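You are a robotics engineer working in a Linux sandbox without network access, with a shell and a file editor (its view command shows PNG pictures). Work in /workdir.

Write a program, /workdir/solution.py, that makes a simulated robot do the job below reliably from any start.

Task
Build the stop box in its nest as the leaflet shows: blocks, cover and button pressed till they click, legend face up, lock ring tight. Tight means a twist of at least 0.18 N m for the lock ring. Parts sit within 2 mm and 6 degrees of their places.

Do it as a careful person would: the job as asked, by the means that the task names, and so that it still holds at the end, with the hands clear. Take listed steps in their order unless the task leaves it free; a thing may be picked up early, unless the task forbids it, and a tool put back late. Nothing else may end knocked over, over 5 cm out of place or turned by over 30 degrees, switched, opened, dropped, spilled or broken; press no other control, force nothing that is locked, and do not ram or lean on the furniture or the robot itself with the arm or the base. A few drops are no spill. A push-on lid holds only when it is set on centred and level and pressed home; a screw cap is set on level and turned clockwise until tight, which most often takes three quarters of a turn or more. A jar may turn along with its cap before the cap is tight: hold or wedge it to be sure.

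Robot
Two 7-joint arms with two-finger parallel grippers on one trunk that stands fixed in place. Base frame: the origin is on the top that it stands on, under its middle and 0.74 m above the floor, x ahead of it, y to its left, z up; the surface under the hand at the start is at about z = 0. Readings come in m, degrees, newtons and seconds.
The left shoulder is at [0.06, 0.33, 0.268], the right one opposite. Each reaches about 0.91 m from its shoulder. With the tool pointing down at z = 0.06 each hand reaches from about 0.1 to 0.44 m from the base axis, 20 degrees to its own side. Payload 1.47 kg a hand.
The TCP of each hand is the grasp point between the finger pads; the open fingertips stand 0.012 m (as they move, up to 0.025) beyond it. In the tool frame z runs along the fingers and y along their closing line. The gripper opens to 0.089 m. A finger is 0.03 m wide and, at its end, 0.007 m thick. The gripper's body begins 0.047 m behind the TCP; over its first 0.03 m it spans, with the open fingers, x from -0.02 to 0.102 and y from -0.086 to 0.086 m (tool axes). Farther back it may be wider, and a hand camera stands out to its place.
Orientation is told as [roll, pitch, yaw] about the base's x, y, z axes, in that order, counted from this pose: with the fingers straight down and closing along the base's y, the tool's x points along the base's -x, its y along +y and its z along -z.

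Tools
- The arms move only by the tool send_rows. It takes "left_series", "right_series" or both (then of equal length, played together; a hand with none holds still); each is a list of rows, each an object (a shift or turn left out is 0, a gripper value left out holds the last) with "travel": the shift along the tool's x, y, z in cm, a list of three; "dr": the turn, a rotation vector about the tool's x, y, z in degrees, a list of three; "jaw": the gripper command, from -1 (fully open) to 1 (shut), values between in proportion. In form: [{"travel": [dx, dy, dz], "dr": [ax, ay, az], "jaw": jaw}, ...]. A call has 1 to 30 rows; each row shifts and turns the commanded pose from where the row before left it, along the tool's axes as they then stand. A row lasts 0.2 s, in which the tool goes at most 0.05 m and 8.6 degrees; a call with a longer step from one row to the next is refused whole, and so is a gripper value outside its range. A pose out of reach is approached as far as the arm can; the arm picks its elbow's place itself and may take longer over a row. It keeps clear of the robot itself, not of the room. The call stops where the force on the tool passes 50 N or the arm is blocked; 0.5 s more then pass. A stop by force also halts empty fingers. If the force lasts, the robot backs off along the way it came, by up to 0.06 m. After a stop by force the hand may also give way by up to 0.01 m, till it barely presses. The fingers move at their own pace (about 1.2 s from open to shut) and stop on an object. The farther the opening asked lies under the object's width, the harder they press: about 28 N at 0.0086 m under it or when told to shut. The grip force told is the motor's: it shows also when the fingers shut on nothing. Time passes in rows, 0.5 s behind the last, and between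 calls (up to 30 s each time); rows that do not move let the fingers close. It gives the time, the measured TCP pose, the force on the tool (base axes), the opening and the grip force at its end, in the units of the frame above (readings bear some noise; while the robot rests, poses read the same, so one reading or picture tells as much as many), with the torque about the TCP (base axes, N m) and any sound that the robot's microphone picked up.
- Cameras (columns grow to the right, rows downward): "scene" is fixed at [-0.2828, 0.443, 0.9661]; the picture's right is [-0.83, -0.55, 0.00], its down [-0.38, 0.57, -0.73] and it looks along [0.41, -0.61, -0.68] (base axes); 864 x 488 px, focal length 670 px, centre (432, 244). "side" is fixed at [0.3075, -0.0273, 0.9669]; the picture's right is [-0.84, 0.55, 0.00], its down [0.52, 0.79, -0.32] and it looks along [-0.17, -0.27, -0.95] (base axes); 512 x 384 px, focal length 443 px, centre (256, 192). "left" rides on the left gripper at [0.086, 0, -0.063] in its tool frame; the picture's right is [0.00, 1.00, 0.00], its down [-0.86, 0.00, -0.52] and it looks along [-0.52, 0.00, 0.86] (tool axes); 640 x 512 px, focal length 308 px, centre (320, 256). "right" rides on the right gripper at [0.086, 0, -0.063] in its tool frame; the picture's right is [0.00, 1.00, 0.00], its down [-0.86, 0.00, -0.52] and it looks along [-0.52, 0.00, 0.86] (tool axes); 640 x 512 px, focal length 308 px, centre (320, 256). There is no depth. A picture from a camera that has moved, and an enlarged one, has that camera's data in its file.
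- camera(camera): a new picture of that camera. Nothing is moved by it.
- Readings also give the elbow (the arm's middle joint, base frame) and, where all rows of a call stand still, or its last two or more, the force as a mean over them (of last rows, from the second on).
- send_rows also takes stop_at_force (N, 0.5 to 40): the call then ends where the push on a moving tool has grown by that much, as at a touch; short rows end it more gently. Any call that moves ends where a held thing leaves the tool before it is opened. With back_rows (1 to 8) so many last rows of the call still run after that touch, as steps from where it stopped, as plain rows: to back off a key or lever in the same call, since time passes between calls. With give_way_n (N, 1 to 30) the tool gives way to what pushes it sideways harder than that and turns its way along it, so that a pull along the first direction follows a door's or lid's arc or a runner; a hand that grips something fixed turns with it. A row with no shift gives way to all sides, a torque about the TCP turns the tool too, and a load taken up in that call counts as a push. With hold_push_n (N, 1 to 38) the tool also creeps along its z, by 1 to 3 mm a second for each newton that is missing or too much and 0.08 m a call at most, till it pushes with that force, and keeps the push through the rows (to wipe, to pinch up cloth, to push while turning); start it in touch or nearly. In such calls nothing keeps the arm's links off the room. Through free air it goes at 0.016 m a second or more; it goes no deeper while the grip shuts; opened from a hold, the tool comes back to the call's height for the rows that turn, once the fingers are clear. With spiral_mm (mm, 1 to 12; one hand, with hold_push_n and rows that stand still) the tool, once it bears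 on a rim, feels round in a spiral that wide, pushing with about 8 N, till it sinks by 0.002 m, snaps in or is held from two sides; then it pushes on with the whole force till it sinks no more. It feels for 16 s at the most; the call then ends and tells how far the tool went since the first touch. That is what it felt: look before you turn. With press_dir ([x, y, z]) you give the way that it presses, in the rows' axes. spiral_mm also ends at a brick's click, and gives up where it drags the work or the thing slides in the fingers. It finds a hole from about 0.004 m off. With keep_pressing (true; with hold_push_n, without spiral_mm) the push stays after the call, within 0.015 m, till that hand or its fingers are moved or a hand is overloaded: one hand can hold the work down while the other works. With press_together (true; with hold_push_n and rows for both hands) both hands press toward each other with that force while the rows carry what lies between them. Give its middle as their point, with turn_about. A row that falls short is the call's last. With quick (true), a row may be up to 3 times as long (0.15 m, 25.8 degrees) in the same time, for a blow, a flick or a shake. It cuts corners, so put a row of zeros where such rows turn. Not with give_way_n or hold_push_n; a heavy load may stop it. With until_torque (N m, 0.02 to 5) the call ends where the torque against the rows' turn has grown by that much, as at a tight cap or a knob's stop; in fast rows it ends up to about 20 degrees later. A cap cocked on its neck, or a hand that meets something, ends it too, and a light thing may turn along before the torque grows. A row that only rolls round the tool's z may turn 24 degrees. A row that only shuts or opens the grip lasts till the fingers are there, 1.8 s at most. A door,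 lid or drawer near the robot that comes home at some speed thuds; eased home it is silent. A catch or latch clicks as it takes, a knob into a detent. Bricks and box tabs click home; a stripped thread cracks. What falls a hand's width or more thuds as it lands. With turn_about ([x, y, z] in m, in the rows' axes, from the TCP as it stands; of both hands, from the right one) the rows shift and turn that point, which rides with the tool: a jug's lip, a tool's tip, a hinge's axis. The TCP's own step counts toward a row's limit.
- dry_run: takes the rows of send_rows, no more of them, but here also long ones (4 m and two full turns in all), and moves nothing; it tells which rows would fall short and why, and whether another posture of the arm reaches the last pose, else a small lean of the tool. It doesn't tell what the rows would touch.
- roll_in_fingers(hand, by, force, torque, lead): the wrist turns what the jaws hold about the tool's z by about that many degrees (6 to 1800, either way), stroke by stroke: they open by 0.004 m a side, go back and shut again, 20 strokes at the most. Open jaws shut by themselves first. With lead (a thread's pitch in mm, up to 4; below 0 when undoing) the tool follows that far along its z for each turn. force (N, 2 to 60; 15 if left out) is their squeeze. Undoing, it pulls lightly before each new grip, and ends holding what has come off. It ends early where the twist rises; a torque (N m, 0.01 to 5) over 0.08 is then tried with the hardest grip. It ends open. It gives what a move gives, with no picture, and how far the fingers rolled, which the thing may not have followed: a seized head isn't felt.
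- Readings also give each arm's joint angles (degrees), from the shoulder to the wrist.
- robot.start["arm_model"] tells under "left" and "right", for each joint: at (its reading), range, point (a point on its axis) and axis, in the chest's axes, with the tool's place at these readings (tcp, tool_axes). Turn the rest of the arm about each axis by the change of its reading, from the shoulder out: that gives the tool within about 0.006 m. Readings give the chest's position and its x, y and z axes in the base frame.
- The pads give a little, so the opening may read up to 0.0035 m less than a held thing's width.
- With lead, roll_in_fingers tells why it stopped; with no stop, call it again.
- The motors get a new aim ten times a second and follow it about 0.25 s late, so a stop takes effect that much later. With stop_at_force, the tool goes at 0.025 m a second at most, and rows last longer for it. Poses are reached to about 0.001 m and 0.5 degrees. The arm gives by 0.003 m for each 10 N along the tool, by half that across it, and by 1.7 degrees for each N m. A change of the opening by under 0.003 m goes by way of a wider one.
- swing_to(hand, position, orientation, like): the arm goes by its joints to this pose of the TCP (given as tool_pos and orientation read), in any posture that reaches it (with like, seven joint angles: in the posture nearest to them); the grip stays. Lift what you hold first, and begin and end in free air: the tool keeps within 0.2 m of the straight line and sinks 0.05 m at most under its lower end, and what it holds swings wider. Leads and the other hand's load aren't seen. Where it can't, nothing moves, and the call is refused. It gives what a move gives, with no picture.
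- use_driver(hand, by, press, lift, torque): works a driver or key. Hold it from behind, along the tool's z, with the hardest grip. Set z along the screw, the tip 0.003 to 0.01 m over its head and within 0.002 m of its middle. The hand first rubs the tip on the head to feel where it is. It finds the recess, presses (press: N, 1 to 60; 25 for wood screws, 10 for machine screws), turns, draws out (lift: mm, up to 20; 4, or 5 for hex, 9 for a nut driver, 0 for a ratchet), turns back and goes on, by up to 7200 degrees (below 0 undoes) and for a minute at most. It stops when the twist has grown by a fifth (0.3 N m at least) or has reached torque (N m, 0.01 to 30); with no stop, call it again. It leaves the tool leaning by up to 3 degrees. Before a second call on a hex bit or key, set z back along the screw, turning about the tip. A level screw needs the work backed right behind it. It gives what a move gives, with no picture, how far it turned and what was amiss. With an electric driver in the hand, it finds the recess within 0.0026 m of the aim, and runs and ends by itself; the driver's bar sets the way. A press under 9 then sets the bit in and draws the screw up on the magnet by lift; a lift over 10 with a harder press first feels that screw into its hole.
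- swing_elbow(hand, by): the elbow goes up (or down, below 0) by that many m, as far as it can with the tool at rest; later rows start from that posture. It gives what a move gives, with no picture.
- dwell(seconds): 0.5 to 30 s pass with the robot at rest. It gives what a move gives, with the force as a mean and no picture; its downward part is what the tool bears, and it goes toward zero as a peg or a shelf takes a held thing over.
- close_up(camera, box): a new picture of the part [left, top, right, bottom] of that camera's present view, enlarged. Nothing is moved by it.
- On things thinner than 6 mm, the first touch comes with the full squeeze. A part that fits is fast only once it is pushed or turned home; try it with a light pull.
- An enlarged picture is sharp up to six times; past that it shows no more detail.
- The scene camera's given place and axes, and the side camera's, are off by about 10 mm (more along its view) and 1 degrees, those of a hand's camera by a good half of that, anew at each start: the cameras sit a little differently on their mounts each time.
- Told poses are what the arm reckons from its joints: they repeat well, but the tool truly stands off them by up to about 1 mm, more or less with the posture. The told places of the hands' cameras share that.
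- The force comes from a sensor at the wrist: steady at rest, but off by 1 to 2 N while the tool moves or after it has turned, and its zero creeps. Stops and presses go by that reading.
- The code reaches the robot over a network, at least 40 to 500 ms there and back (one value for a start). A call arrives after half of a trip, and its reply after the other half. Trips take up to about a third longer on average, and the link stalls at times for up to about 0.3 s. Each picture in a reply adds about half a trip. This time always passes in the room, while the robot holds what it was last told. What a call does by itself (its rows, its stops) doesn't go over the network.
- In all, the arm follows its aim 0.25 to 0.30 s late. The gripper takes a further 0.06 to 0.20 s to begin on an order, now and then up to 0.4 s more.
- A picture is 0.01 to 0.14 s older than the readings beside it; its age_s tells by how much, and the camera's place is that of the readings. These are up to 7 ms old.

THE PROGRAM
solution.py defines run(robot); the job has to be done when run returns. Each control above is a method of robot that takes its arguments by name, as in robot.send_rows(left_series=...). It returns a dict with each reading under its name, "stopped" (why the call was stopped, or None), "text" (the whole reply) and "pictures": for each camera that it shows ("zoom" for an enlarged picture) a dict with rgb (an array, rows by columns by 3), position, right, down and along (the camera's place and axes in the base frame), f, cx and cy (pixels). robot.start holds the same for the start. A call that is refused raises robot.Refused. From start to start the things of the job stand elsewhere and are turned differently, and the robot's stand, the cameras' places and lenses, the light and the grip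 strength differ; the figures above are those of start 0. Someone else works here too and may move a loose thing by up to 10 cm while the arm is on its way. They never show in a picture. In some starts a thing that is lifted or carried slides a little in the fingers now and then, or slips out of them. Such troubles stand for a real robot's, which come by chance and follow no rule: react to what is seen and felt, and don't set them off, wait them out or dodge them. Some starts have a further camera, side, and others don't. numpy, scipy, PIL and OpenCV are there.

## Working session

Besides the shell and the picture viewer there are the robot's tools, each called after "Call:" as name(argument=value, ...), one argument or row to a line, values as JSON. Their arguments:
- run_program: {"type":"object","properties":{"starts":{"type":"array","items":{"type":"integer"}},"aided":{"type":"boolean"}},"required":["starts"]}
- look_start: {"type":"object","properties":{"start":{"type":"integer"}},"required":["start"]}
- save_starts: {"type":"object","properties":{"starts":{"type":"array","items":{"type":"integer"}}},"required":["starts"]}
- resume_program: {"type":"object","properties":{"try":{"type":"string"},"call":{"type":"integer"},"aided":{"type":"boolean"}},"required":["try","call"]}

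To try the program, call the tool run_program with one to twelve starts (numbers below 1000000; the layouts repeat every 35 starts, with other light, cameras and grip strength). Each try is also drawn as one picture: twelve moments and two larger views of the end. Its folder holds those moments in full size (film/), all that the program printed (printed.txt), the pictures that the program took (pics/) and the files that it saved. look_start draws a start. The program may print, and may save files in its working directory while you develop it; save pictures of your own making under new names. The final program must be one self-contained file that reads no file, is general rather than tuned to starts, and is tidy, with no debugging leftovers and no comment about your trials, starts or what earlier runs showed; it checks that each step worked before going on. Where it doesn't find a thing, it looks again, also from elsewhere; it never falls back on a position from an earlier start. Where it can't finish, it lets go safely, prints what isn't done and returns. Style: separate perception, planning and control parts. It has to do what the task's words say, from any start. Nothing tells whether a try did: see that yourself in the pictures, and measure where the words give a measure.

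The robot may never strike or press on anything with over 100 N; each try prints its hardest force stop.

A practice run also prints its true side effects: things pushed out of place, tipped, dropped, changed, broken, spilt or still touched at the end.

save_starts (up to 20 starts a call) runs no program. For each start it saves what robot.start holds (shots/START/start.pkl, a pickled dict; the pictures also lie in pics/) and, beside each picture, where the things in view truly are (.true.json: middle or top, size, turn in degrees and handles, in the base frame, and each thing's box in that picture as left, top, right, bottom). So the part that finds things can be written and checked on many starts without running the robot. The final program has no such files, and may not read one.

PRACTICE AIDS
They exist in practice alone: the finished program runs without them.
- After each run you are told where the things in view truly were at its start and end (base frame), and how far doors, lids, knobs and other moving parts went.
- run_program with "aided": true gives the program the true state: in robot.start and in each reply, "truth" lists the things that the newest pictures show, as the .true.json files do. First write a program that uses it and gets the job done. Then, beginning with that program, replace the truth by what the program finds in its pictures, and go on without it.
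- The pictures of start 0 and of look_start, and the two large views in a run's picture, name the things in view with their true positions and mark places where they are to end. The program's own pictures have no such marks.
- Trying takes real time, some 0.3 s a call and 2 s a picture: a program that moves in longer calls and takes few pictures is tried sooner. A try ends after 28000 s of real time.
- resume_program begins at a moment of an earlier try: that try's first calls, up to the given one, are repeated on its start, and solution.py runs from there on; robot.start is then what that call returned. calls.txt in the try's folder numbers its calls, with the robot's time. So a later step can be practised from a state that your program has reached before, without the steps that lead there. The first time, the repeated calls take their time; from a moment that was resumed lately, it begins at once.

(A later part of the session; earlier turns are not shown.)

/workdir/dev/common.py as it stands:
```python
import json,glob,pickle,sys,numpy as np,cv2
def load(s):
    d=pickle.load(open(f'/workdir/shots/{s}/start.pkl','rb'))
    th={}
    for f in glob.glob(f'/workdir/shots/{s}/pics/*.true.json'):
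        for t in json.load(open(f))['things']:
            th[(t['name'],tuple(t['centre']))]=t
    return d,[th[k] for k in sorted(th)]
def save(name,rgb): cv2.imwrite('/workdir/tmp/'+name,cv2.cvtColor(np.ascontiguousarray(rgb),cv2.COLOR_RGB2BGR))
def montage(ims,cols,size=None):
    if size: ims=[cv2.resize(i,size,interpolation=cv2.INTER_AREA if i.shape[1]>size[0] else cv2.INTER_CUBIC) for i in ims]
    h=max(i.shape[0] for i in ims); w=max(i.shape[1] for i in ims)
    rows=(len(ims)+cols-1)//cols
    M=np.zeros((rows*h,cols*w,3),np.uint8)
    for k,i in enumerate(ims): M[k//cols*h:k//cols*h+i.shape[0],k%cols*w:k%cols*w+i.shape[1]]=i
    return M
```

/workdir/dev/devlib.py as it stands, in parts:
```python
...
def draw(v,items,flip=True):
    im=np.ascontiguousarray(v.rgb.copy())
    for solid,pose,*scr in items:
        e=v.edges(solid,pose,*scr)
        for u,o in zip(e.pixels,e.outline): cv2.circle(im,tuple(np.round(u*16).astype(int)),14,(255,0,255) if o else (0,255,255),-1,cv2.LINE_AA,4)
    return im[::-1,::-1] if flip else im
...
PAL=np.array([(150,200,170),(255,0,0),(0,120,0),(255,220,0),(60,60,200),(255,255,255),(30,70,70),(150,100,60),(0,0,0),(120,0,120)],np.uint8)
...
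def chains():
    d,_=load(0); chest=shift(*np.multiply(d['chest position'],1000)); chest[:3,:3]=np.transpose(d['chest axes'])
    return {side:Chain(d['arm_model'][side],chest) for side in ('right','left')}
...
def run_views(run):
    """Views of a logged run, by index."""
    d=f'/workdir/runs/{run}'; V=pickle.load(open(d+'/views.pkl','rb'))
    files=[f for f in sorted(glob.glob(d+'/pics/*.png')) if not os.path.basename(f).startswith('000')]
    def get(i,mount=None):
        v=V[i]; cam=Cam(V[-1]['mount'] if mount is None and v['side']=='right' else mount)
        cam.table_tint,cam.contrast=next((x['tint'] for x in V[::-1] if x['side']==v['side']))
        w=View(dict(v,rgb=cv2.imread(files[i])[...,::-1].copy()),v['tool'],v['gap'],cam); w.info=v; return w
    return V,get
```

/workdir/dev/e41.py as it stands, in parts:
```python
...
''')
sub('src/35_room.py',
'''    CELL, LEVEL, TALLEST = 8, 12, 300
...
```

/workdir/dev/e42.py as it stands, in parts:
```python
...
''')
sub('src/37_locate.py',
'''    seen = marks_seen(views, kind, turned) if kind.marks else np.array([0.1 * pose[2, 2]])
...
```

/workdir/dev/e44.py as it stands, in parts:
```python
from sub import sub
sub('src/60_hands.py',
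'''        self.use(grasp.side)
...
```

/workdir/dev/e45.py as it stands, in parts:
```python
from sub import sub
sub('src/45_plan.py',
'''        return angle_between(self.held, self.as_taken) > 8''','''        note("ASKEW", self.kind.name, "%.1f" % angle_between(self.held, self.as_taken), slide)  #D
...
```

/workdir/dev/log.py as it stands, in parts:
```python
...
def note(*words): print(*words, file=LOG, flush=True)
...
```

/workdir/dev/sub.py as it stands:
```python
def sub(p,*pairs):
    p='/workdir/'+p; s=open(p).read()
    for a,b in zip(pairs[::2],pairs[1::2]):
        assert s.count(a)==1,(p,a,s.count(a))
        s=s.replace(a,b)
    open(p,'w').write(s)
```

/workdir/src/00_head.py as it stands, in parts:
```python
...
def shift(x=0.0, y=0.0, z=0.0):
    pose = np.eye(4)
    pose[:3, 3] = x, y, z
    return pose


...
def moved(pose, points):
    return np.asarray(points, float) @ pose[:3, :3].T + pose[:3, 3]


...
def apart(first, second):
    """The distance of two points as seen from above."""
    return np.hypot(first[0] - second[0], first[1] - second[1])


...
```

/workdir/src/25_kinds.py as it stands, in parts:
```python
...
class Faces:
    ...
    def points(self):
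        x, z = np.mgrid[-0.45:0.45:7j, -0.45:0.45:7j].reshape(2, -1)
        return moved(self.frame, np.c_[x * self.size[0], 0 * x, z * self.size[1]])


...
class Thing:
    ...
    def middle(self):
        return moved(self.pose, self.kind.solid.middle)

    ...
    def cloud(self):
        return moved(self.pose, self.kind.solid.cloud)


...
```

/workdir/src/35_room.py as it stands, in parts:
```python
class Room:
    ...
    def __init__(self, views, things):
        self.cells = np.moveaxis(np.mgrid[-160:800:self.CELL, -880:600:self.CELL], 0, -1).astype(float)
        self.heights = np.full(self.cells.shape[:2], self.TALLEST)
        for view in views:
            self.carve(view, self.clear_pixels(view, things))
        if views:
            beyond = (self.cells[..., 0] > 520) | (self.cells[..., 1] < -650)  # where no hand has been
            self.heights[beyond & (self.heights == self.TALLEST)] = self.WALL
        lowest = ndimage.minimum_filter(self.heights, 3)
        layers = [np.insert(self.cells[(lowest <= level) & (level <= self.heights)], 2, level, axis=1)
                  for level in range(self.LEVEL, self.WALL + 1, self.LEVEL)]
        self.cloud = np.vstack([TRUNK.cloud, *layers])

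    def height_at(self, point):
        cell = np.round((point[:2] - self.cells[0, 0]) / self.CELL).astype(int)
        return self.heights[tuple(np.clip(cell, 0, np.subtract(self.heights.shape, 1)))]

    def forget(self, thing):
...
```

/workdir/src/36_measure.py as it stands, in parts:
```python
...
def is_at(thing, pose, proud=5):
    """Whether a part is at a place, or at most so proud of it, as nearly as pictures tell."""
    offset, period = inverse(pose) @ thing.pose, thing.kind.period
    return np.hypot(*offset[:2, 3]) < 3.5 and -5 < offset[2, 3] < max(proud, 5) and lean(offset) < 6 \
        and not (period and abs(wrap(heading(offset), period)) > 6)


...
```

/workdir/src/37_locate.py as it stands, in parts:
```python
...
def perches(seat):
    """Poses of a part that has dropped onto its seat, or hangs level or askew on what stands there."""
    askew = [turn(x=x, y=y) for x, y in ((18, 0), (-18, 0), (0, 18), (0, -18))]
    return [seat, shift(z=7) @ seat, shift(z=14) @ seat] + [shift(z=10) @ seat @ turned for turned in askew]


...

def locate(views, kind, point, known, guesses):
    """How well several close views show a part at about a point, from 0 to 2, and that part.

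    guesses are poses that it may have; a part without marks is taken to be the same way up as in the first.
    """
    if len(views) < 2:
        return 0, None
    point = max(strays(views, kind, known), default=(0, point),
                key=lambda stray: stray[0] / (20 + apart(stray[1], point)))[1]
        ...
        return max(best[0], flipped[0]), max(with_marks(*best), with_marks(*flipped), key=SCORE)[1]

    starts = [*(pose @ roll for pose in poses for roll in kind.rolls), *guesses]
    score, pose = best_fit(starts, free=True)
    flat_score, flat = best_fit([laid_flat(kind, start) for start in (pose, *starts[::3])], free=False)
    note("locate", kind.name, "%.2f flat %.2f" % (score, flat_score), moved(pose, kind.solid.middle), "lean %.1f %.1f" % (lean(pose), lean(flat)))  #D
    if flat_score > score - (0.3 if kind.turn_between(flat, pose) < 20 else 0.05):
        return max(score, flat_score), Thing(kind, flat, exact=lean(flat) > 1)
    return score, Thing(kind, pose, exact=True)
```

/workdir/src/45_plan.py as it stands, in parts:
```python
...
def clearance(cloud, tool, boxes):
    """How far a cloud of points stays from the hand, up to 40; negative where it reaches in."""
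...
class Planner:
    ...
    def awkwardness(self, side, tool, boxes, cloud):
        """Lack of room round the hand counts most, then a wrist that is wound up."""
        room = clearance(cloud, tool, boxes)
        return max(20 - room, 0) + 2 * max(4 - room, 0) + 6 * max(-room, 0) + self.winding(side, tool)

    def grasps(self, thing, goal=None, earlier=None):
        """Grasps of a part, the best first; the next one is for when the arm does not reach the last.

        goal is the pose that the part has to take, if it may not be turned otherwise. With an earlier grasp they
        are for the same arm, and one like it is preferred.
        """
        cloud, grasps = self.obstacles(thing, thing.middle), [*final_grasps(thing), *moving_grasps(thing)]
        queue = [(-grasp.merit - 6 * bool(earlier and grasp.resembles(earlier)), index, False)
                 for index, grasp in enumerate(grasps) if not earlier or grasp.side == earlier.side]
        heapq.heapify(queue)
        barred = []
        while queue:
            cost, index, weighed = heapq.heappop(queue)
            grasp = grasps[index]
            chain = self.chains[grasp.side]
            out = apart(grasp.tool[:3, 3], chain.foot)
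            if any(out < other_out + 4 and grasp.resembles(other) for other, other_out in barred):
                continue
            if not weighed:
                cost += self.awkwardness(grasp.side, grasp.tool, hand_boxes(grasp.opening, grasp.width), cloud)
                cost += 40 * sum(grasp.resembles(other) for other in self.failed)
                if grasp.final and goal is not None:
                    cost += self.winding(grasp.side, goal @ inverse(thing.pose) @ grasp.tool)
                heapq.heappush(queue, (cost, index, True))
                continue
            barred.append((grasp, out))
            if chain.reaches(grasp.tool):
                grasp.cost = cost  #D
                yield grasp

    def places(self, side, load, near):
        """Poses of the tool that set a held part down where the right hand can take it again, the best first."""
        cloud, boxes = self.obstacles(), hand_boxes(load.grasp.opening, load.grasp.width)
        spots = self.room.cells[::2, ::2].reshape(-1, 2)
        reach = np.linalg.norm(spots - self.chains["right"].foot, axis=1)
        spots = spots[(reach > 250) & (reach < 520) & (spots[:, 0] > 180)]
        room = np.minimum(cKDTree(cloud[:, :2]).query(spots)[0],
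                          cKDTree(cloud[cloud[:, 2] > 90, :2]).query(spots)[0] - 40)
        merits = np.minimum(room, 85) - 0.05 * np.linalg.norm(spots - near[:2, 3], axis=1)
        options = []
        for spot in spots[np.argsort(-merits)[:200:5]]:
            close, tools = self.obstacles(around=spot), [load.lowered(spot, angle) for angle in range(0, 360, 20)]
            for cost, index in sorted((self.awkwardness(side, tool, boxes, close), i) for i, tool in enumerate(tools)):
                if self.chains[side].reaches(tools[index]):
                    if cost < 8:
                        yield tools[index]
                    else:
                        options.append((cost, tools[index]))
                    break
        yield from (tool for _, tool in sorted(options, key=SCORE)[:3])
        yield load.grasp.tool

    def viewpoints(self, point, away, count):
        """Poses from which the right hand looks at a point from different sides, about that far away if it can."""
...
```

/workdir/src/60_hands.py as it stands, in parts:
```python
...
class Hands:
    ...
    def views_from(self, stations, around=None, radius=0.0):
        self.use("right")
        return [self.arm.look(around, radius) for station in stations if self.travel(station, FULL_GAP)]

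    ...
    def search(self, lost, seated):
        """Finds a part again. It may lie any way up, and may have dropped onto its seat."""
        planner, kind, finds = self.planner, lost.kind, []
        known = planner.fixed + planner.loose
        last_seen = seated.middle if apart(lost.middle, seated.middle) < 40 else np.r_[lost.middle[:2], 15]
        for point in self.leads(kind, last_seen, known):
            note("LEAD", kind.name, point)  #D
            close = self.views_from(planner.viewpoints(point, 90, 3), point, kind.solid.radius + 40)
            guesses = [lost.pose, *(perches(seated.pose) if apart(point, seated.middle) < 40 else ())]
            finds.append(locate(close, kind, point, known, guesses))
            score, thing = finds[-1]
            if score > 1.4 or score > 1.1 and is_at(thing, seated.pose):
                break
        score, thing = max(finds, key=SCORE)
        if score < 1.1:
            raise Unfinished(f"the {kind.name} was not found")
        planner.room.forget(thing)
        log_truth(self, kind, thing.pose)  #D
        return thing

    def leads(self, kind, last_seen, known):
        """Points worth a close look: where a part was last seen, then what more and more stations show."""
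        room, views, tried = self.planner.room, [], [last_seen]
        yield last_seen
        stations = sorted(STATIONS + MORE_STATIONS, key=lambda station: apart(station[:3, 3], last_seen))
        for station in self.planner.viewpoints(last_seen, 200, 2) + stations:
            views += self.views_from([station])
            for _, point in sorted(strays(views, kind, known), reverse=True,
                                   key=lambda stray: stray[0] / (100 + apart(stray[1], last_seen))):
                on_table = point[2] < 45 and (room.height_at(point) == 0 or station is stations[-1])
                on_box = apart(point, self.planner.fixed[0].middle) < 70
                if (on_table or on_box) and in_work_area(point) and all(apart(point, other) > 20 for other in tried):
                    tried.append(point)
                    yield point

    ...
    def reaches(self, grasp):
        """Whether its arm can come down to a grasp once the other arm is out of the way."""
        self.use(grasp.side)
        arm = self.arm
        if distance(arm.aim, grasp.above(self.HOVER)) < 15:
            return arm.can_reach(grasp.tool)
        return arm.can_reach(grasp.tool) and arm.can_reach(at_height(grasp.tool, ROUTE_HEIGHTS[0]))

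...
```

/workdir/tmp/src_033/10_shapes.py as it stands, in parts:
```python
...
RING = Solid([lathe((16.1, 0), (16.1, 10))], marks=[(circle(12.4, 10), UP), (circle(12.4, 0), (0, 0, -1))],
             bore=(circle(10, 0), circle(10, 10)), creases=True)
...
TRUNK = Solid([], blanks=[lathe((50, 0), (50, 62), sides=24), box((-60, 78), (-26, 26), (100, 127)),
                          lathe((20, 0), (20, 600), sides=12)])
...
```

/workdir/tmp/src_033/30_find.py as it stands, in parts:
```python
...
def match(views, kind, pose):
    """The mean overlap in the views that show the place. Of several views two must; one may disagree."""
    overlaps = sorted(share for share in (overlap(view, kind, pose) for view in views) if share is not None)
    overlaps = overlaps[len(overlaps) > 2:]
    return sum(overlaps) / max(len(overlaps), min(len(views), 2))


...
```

View /workdir/tmp/o1.png

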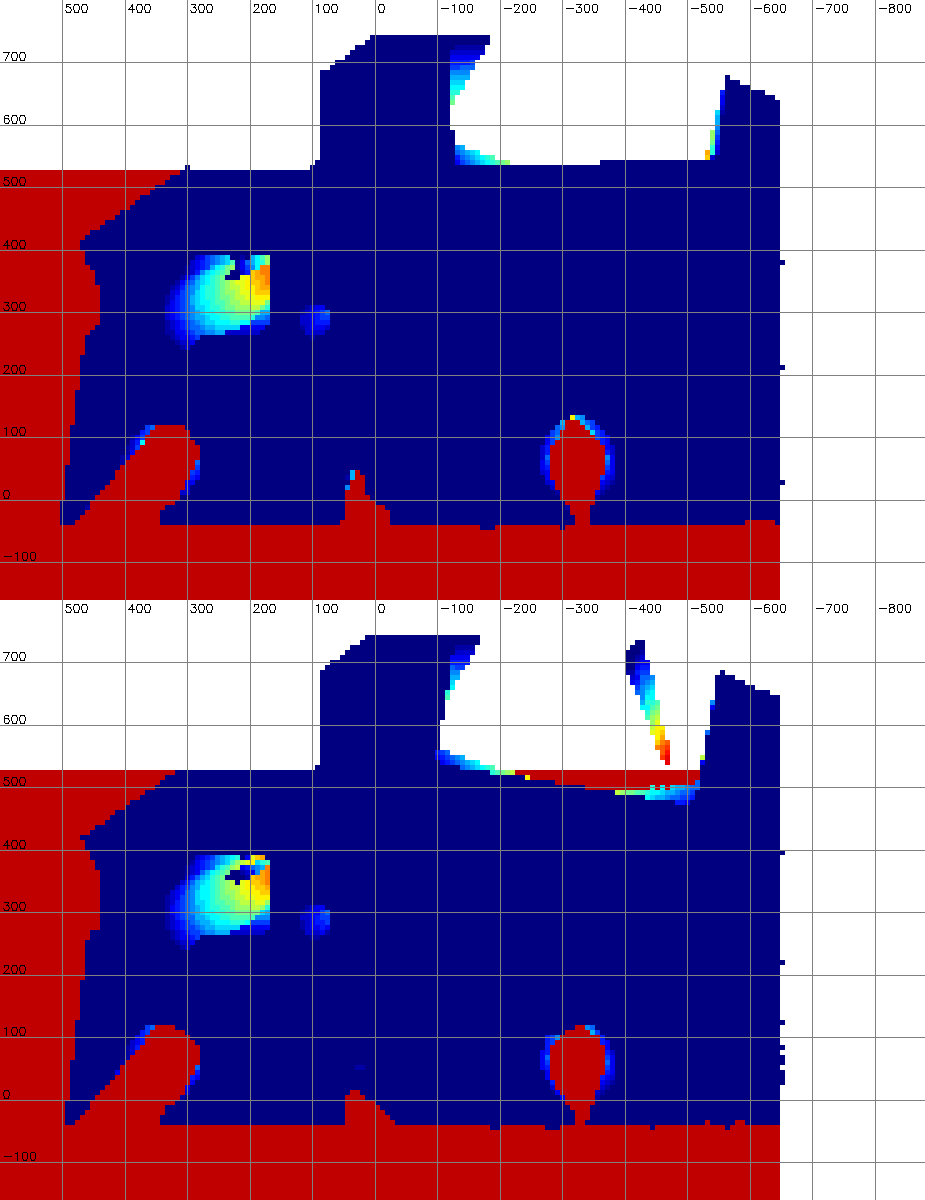

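View /workdir/tmp/o.png

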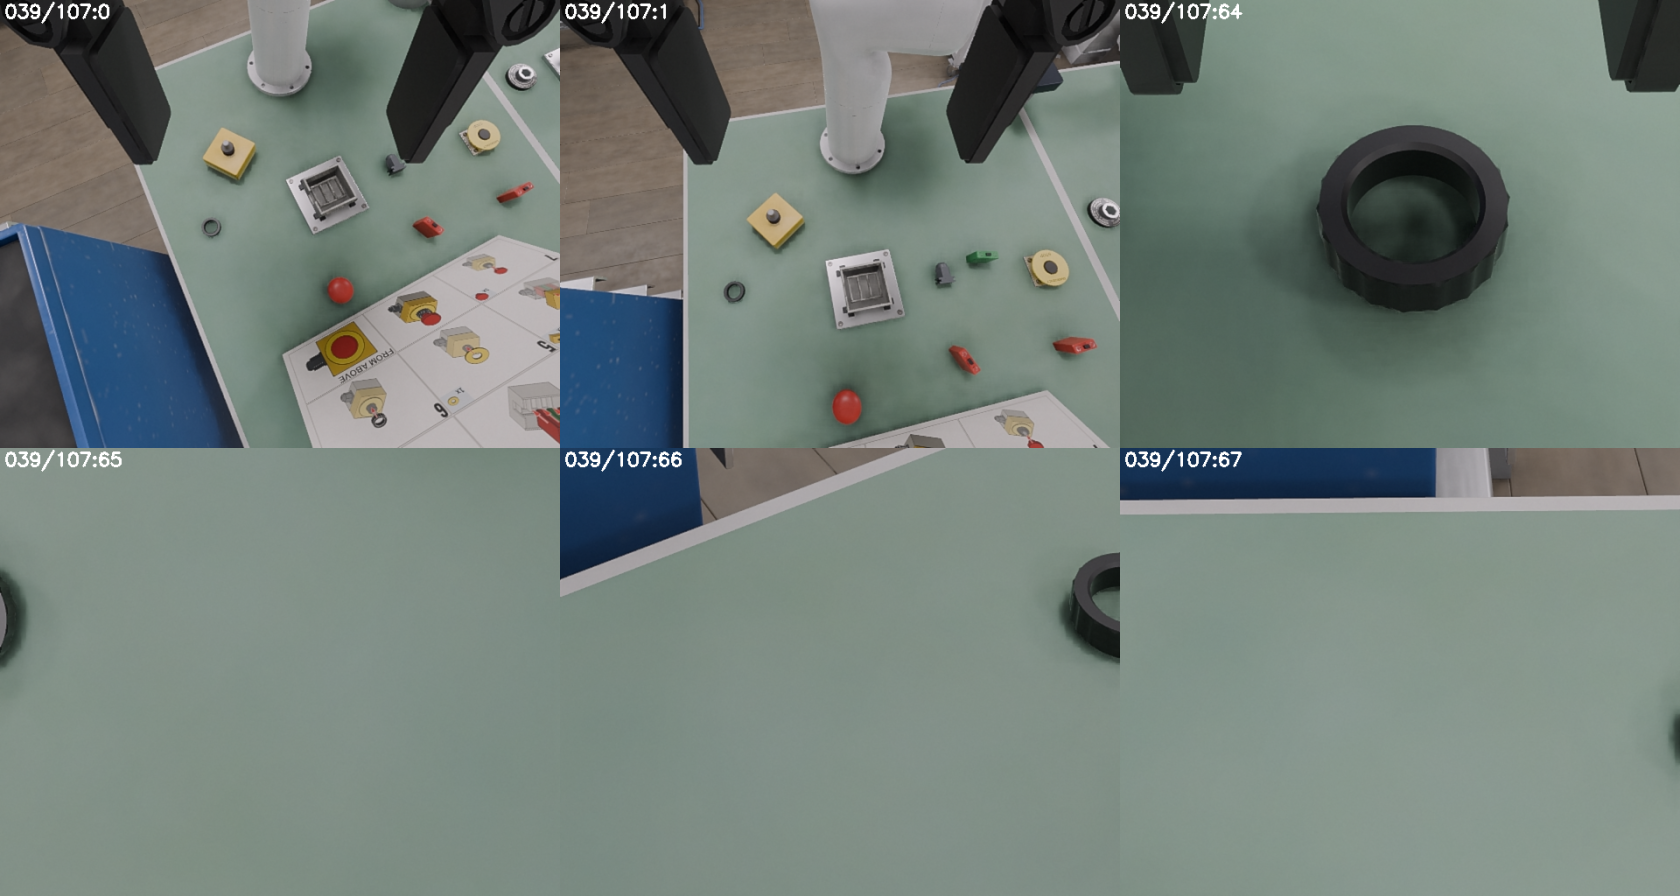

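```bash
cd /workdir/dev; ls ../runs/039_start107/pics | sed -n '1,60p' | grep png | tr '\n' ' '; cat ../runs/039_start107/pics/020*.json | head -30; cat > z2.py <<'EOF'
import glob,re,os
rows=[]
for p in sorted(glob.glob('/workdir/runs/03[3-9]_*/log.txt')):
    L=open(p).read().split('\n'); cur=[]
    for i,l in enumerate(L):
        m=re.match(r'locate (.*) (\S+) flat (\S+) \[(.*)\] lean (\S+) (\S+)',l)
        if m: cur.append((m[1],float(m[2]),float(m[3]),[float(x) for x in m[4].split()],float(m[5])))
        if l.startswith('truth') and cur:
            err=[float(x) for x in re.search(r'err \[(.*?)\]',l)[1].split()]
            best=max(cur,key=lambda c:max(c[1],c[2]))
            for c in cur:
                good=c is best and sum(e*e for e in err)**.5<8
                rows.append((max(c[1],c[2]),good,c,os.path.basename(os.path.dirname(p))))
            cur=[]
rows.sort(key=lambda r:r[0])
for s,g,c,run in rows:
    if (g and s<1.65) or (not g and s>0.95): print('%.2f'%s,'TRUE ' if g else 'false',c,run)
print(sum(r[1] for r in rows),len(rows))
EOF
python3 z2.py
```

```text
000_left.png 000_right.png 000_scene.png 000_side.png 008_right.png 012_right.png 015_right.png 019_right.png 022_right.png 026_right.png 031_zoom.png 035_zoom.png 041_zoom.png 049_zoom.png 063_zoom.png 080_zoom.png 081_zoom.png 089_zoom.png 100_zoom.png 1064_zoom.png 1074_zoom.png 1087_zoom.png 1088_zoom.png 1094_zoom.png 1104_zoom.png 122_zoom.png 129_zoom.png 136_zoom.png 141_right.png 144_right.png 0.96 false ('legend', 0.96, 0.9, [396.53, -44.44, 27.79], 93.5) 034_start38
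0.97 false ('ring', 0.97, 0.19, [332.95, -364.39, 56.5], 67.7) 038_start67
1.01 false ('ring', 1.01, 0.72, [553.22, -359.28, 24.26], 61.8) 039_start107
1.13 TRUE  ('legend', 1.13, 0.4, [282.7, -114.99, 62.97], 1.4) 038_start73
1.16 false ('button', 1.16, 1.16, [190.24, -254.93, 16.08], 78.4) 038_start80
1.18 false ('ring', 1.18, 0.08, [337.61, -366.84, 68.02], 82.9) 039_start107
1.21 false ('button', 1.21, 0.89, [506.91, -430.11, 40.12], 77.8) 039_start122
1.22 TRUE  ('legend', 1.22, 0.4, [233.21, -166.01, 63.32], 2.8) 034_start31
1.26 false ('legend', 1.26, 1.24, [237.03, -40.14, 26.41], 103.5) 034_start31
1.27 false ('red block', 1.27, 1.27, [467.16, -148.93, 17.09], 171.1) 038_start88
1.40 TRUE  ('ring', 1.4, 1.3, [213.78, -561.65, 3.95], 0.3) 039_start107
1.41 TRUE  ('ring', 1.41, 1.39, [158.5, 0.12, 5.25], 0.8) 034_start31
1.46 TRUE  ('ring', 1.46, 1.36, [346.92, -214.44, 3.47], 0.3) 038_start86
1.49 TRUE  ('gland', 1.49, 1.49, [392.95, -212.38, 9.88], 1.1) 034_start36
1.49 TRUE  ('red block', 1.49, 1.4, [371.44, 123.8, 19.61], 1.1) 038_start86
1.50 TRUE  ('button', 1.5, 1.26, [458.03, -275.75, 15.5], 24.5) 035_start103
1.59 TRUE  ('green block', 1.59, 1.59, [223.62, -94.82, 21.89], 0.7) 039_start107
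1.60 TRUE  ('gland', 1.6, 1.5, [299.12, -50.57, 12.29], 0.4) 035_start17
1.61 TRUE  ('ring', 1.61, 1.59, [328.04, -201.44, 4.71], 0.5) 035_start86
1.62 TRUE  ('red block', 1.62, 1.31, [332.9, -349.44, 34.18], 1.6) 038_start88
1.64 TRUE  ('ring', 1.62, 1.64, [291.47, -185.15, 4.96], 0.6) 038_start67
60 107cat: '../runs/039_start107/pics/020*.json': No such file or directory
```

```bash
cd /workdir/dev; python3 - <<'EOF'
from sub import sub
sub('dev/devlib.py',"""sorted(glob.glob(d+'/pics/*.png'))""","""sorted(glob.glob(d+'/pics/*.png'),key=lambda f:int(os.path.basename(f).split('_')[0]))""")
EOF
cat > z3.py <<'EOF'
from devlib import *
ims=[];lab=[]
V,get=run_views('039_start107')
T=shift(213.8,-561.6,-1)
for i in (64,65,66):
    v=get(i); ims.append(draw(v,[(RING,T)]).copy()); lab.append(PAL[v.colours][::-1,::-1])
save('o.png',montage(ims+lab,3,(560,448)))
EOF
PYTHONPATH=.:$PYTHONPATH python3 z3.py; grep -n "^truth ring" ../runs/039_start107/log.txt
```

```text
592:truth ring err [-0.05 -0.25 -0.  ] yaw 81.0 tilt 0 lean 0.0 [0.0, 0.01]
1171:truth ring err [ 0.2   0.02 -0.  ] yaw -160.3 tilt 0 lean 0.0 [0.0, 0.01]
1184:truth ring err [ 0.1   0.36 -0.  ] yaw -160.3 tilt 0 lean 0.0 [0.0, 0.01]
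1200:truth ring err [ 0.63 -0.14  0.63] yaw -160.8 tilt 0 lean 0.4 [0.098, 0.108]
1214:truth ring err [0.76 0.5  0.  ] yaw -25.9 tilt 0 lean 0.0 [0.074, 0.084]
1297:truth ring err [0.76 0.5  0.  ] yaw -17.9 tilt 0 lean 0.0 [0.065, 0.075]
```

View /workdir/tmp/o.png

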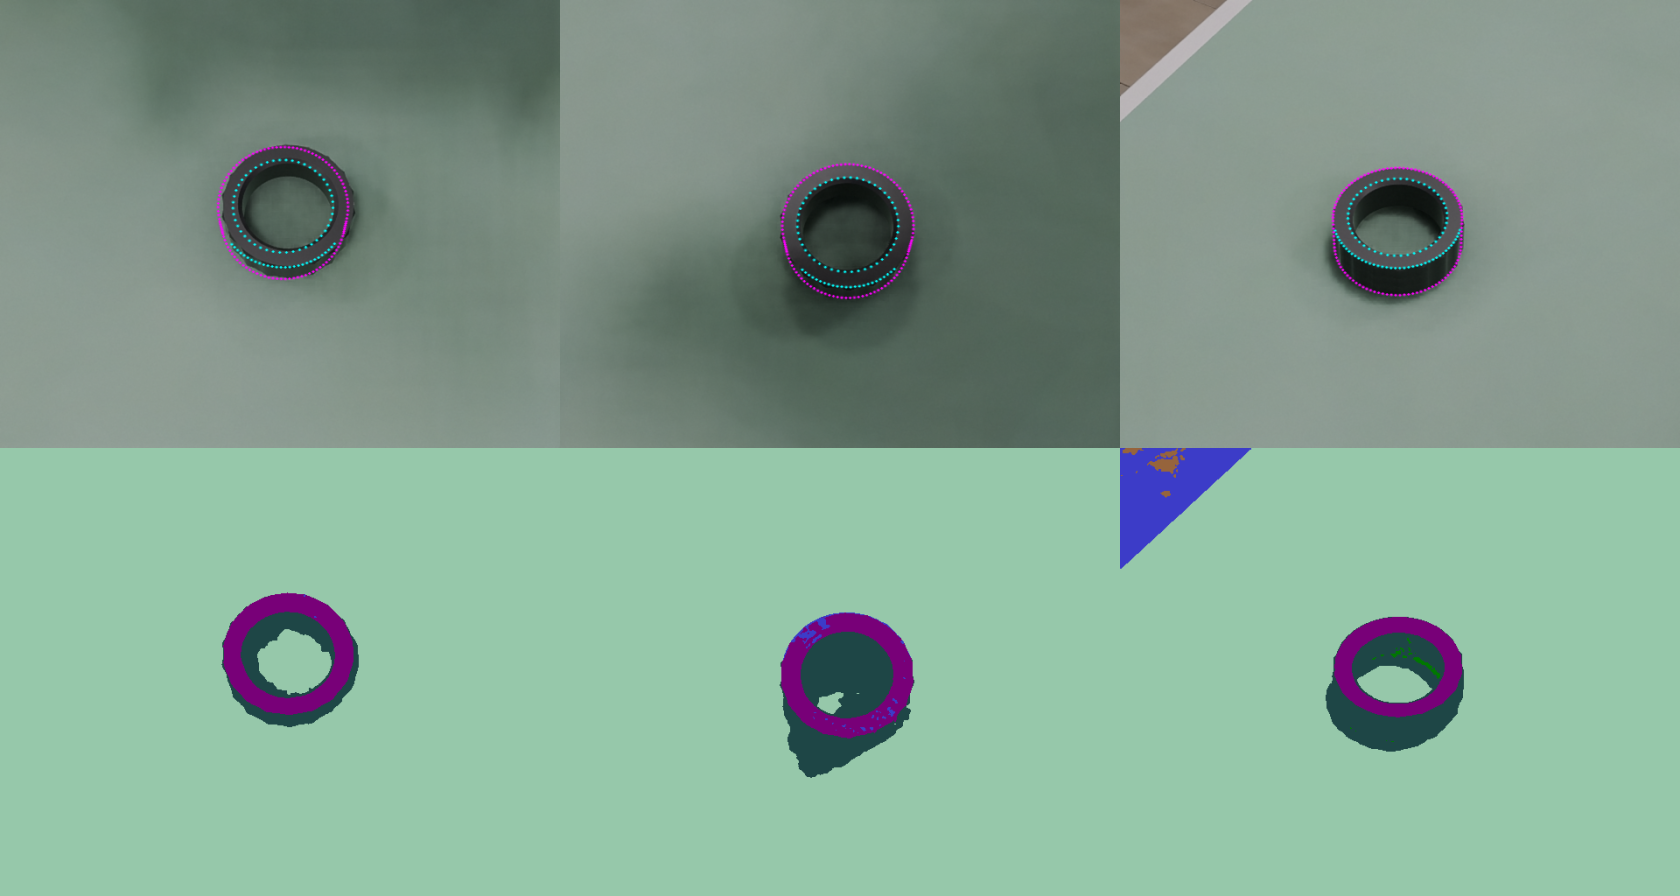

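```bash
cd /workdir/dev; grep -h "^ASKEW" ../runs/039*/log.txt | awk '{print}' | python3 -c "
import sys,re
R=[]
for l in sys.stdin:
    m=re.match(r'ASKEW (.*) (\S+) \[(.*)\]',l); R.append((float(m[2]),[float(x) for x in m[3].split()],m[1]))
R.sort(reverse=True); print(len(R)); [print(r) for r in R[:8]]
R.sort(key=lambda r:-abs(r[1][0])); [print(r) for r in R[:5]]
"
cat > e46.py <<'EOF'
from sub import sub
sub('src/35_room.py',
'''        self.cloud = np.vstack([TRUNK.cloud, *layers])

    def height_at(self, point):
        cell = np.round((point[:2] - self.cells[0, 0]) / self.CELL).astype(int)
        return self.heights[tuple(np.clip(cell, 0, np.subtract(self.heights.shape, 1)))]
''','''        self.cloud = np.vstack([TRUNK.cloud, *layers])  # of its surface only
        self.core = ndimage.minimum_filter(self.heights, 7) * bool(views)

    def cell(self, points):
        index = np.round((points[..., :2] - self.cells[0, 0]) / self.CELL).astype(int)
        return tuple(np.clip(index, 0, np.subtract(self.heights.shape, 1)).T)

    def height_at(self, point):
        return self.heights[self.cell(point)]

    def buries(self, points):
        """Whether any of the points lies deep inside something that is higher than the parts."""
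        return np.any(self.core[self.cell(points)] > np.maximum(points[..., 2], 100))
''')
sub('src/45_plan.py',
'''        room = clearance(cloud, tool, boxes)
        return max(20''','''        if self.room.buries(moved(tool, boxes.mean(1))):
            return np.inf
        room = clearance(cloud, tool, boxes)
        return max(20''',
'''                heapq.heappush(queue, (cost, index, True))
                continue''','''                if cost < np.inf:
                    heapq.heappush(queue, (cost, index, True))
                continue''',
'''                if self.chains[side].reaches(tools[index]):
                    if cost < 8''','''                if cost < np.inf and self.chains[side].reaches(tools[index]):
                    if cost < 8''')
sub('src/37_locate.py',
'''def locate(views''','''def hangs_free(thing, known):
    """Whether a thing would touch neither the table nor a known thing."""
    gaps = cKDTree(np.vstack([other.cloud for other in known])).query(thing.cloud)[0]
    return min(thing.cloud[:, 2].min(), gaps.min()) > 6


def locate(views''',
'''    return score, Thing(kind, pose, exact=True)
''','''    thing = Thing(kind, pose, exact=True)
    return score - 0.3 * hangs_free(thing, known), thing
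''')
sub('src/60_hands.py',
'''        last_seen = seated.middle if apart(lost.middle, seated.middle) < 40 else np.r_[lost.middle[:2], 15]
        for point in self.leads(kind, last_seen, known):
            note("LEAD", kind.name, point)  #D
            close = self.views_from(planner.viewpoints(point, 90, 3), point, kind.solid.radius + 40)
            guesses = [lost.pose, *(perches(seated.pose) if apart(point, seated.middle) < 40 else ())]
            finds.append(locate(close, kind, point, known, guesses))
            score, thing = finds[-1]
            if score > 1.4 or score > 1.1 and is_at(thing, seated.pose):
                break
''','''        last_seen = seated.middle if apart(lost.middle, seated.middle) < 40 else np.r_[lost.middle[:2], 15]

        def look_at(point):
            note("LEAD", kind.name, point)  #D
            close = self.views_from(planner.viewpoints(point, 90, 3), point, kind.solid.radius + 40)
            guesses = [lost.pose, *(perches(seated.pose) if apart(point, seated.middle) < 40 else ())]
            return locate(close, kind, point, known, guesses)

        for lead in self.leads(kind, last_seen, known):
            score, thing = look_at(lead)
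            if 0.9 < score < 1.6 and apart(thing.middle, lead) > 20:
                score, thing = look_at(thing.middle)
            finds.append((score, thing))
            if score > 1.25 or score > 1.1 and is_at(thing, seated.pose):
                break
''',
'''                on_table = point[2] < 45 and (room.height_at(point) == 0 or station is stations[-1])
''','''                free = room.height_at(point) == 0 or station is stations[-1] and not room.buries(point)
                on_table = point[2] < 45 and free
''')
EOF
PYTHONPATH=.:$PYTHONPATH python3 e46.py && ./build.sh; grep -n "^STEP\|^MISHAP\|^SLIPPED\|^LEAD\|^GRASP\|^locate\|^NO R\|^PUT\|^refused\|^ASKEW\|^truth" ../runs/039_start122/log.txt | cut -c1-200 | sed -n '1,70p'
```

```text
97
(11.2, [-0.58, -0.19, 20.35], 'gland')
(4.2, [-0.21, -0.08, 18.78], 'gland')
(2.9, [-0.24, -0.14, 18.11], 'gland')
(0.9, [0.05, 0.03, 19.73], 'red block')
(0.7, [-0.33, -0.14, 11.69], 'cover')
(0.7, [-0.36, 0.47, 11.57], 'cover')
(0.7, [-0.37, 0.09, 10.86], 'cover')
(0.7, [-0.37, 0.07, 11.36], 'cover')
(11.2, [-0.58, -0.19, 20.35], 'gland')
(0.5, [-0.41, 0.19, 11.84], 'cover')
(0.7, [-0.37, 0.09, 10.86], 'cover')
(0.7, [-0.37, 0.07, 11.36], 'cover')
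(0.7, [-0.36, 0.47, 11.57], 'cover')
38:STEP red block
39:GRASP red block right [450.16  23.12   0.   156.  ] lean 0 tool [456.55  20.28  54.36 -24.  ] tilt 0 34 49 True cost -15
48:truth red block err [ 0.22 -0.55 -0.  ] yaw 0.7 tilt 0 lean 0.0 [0.0, 0.044]
64:ASKEW red block 0.1 [ 0.   -0.04 19.79]
66:truth red block err [-0.22  0.25 -0.21] yaw -0.2 tilt 0 lean 0.3 [0.056, 0.1]
75:truth red block err [-0.53  0.78  0.  ] yaw 0.1 tilt 0 lean 0.0 [0.01, 0.054]
77:STEP green block
78:GRASP green block right [ 368.15 -242.25    0.      9.  ] lean 0 tool [ 375.07 -241.16   54.36    9.  ] tilt 0 34 49 True cost -13
86:truth green block err [-0.65 -0.19 -0.  ] yaw 0.5 tilt 0 lean 0.0 [0.0, 0.044]
96:SLIPPED green block
97:MISHAP the green block slipped out of the fingers
98:LEAD green block [ 368.86 -243.34   15.  ]
126:locate green block 1.83 flat 1.69 [ 367.38 -243.38   20.82] lean 0.1 0.0
127:truth green block err [-0.71 -0.34 -0.  ] yaw -0.4 tilt 0 lean 0.0 [0.0, 0.044]
135:GRASP green block right [ 367.29 -243.34   -0.     10.61] lean 0 tool [ 374.17 -242.06   54.36   10.61] tilt 0 34 49 True cost -15
143:truth green block err [-0.26 -0.51 -0.  ] yaw -0.1 tilt 0 lean 0.0 [0.0, 0.044]
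157:ASKEW green block 0.1 [-0.02 -0.03 17.  ]
159:truth green block err [-0.28 -0.23  0.35] yaw 0.3 tilt 0 lean 0.2 [0.058, 0.102]
168:truth green block err [-0.51  0.58  0.  ] yaw 0.1 tilt 0 lean 0.0 [0.01, 0.054]
170:STEP red block
171:GRASP red block right [ 224.43 -389.39    0.     12.  ] lean 0 tool [ 225.72 -395.44   43.07  -78.  ] tilt 15 12 28 False cost 5
179:truth red block err [ 0.26 -0.07  0.  ] yaw -0.2 tilt 0 lean 0.0 [0.0, 0.044]
192:PUT ASIDE [ 288.36 -224.12   -0.11  109.93] lean 0 True
194:GRASP red block right [ 288.36 -224.12    0.    109.93] lean 0 tool [ 285.98 -217.54   54.36  109.93] tilt 0 34 49 True cost -15
202:truth red block err [-0.41 -0.36 -0.  ] yaw 0.1 tilt 0 lean 0.0 [0.0, 0.044]
216:ASKEW red block 0.2 [ 0.03  0.   16.98]
218:truth red block err [-0.56 -0.77  0.17] yaw 0.0 tilt 0 lean 0.2 [0.058, 0.102]
227:truth red block err [-0.49  0.38  0.  ] yaw 0.1 tilt 0 lean 0.0 [0.01, 0.054]
229:STEP gland
230:GRASP gland right [290.45 -45.77   0.   144.  ] lean 0 tool [283.57 -40.78  34.3  -36.  ] tilt 0 26.2 41.2 True cost -13
238:truth gland err [ 0.3  -0.98  0.35] yaw -0.1 tilt 0 lean 0.0 [0.0, 0.021]
245:MISHAP the fingers did not get hold of the gland
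246:LEAD gland [279.3  -37.98  15.  ]
319:locate gland 0.00 flat 0.00 [286.13 -37.98  14.32] lean 6.4 0.0
325:LEAD gland [199.37  13.03  19.  ]
396:locate gland 1.69 flat 1.64 [195.56   9.14   9.45] lean 1.2 0.0
397:truth gland err [-0.43 -1.04  0.35] yaw -0.1 tilt 0 lean 0.0 [0.0, 0.021]
403:GRASP gland right [205.6    1.93  -0.01 144.95] lean 0 tool [198.64   6.81  34.29 -35.05] tilt 0 26.2 41.2 True cost -14
411:truth gland err [ 0.01 -0.85  0.34] yaw -0.4 tilt 0 lean 0.0 [0.0, 0.021]
426:ASKEW gland 4.2 [-0.21 -0.08 18.78]
428:truth gland err [-1.17  0.03 -0.15] yaw 0.1 tilt 4 lean 4.1 [0.064, 0.087]
442:truth gland err [-0.45  0.83 -0.15] yaw 0.1 tilt 2 lean 0.0 [0.014, 0.036]
444:STEP cover
445:GRASP cover right [ 179.87 -295.14    0.     24.  ] lean 0 tool [ 190.43 -290.43   36.09   24.  ] tilt 15 68 84 False cost 5
453:truth cover err [-0.99 -0.44  2.1 ] yaw 0.1 tilt 0 lean 0.0 [0.0, 0.061]
466:PUT ASIDE [ 287.97 -224.24    3.08   19.8 ] lean 0 True
468:GRASP cover right [ 287.97 -224.24    0.     19.8 ] lean 0 tool [ 287.97 -224.24   31.89   19.8 ] tilt 0 68 83 True cost -16
475:truth cover err [-0.57  0.22  2.1 ] yaw -0.1 tilt 0 lean 0.0 [0.0, 0.061]
489:ASKEW cover 0.2 [-0.17 -0.11 11.67]
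491:truth cover err [-0.6   0.6   2.64] yaw 0.3 tilt 0 lean 0.4 [0.074, 0.135]
500:truth cover err [-0.51  0.58  2.1 ] yaw 0.1 tilt 0 lean 0.0 [0.029, 0.09]
502:STEP legend
503:GRASP legend right [358.23 -60.    16.   -89.92] lean 0 tool [358.23 -60.    34.65   0.08] tilt 0 58 73 True cost -3
511:truth legend err [-0.6  -0.3  -0.55] yaw 0.1 tilt 0 lean 0.0 [0.016, 0.019]
525:ASKEW legend 0.3 [-0.07 -0.1  14.24]
527:truth legend err [-0.83  0.11 -0.27] yaw 0.1 tilt 0 lean 0.2 [0.096, 0.099]
536:truth legend err [-0.51  0.58 -0.55] yaw 0.1 tilt 0 lean 0.0 [0.062, 0.065]
539:STEP ring
540:GRASP ring right [ 340.67 -479.57    0.      0.  ] lean 0 tool [ 340.67 -479.57   26.44  -45.  ] tilt 0 32.8 47.8 True cost -16
548:truth ring err [-0.06  0.53 -0.  ] yaw -67.0 tilt 0 lean 0.0 [0.0, 0.01]
562:ASKEW ring 0.1 [-0.05 -0.09 17.15]
564:truth ring err [-0.28 -0.02 -0.02] yaw -66.8 tilt 0 lean 0.3 [0.098, 0.108]
578:truth ring err [-0.51  0.58  0.  ] yaw 159.1 tilt 0 lean 0.0 [0.074, 0.084]
685:truth ring err [-0.51  0.58  0.  ] yaw 168.1 tilt 0 lean 0.0 [0.065, 0.075]
687:STEP button
688:GRASP button right [ 250.33 -477.07    0.      0.  ] lean 0 tool [ 250.33 -477.07   32.87  -45.  ] tilt 0 39.6 54.6 True cost -16
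696:truth button err [-0.88  0.95 -0.  ] yaw 111.0 tilt 0 lean 0.0 [0.0, 0.028]
707:SLIPPED button
708:MISHAP the button slipped out of the fingers
709:LEAD button [ 332.49 -364.42   93.  ]
```

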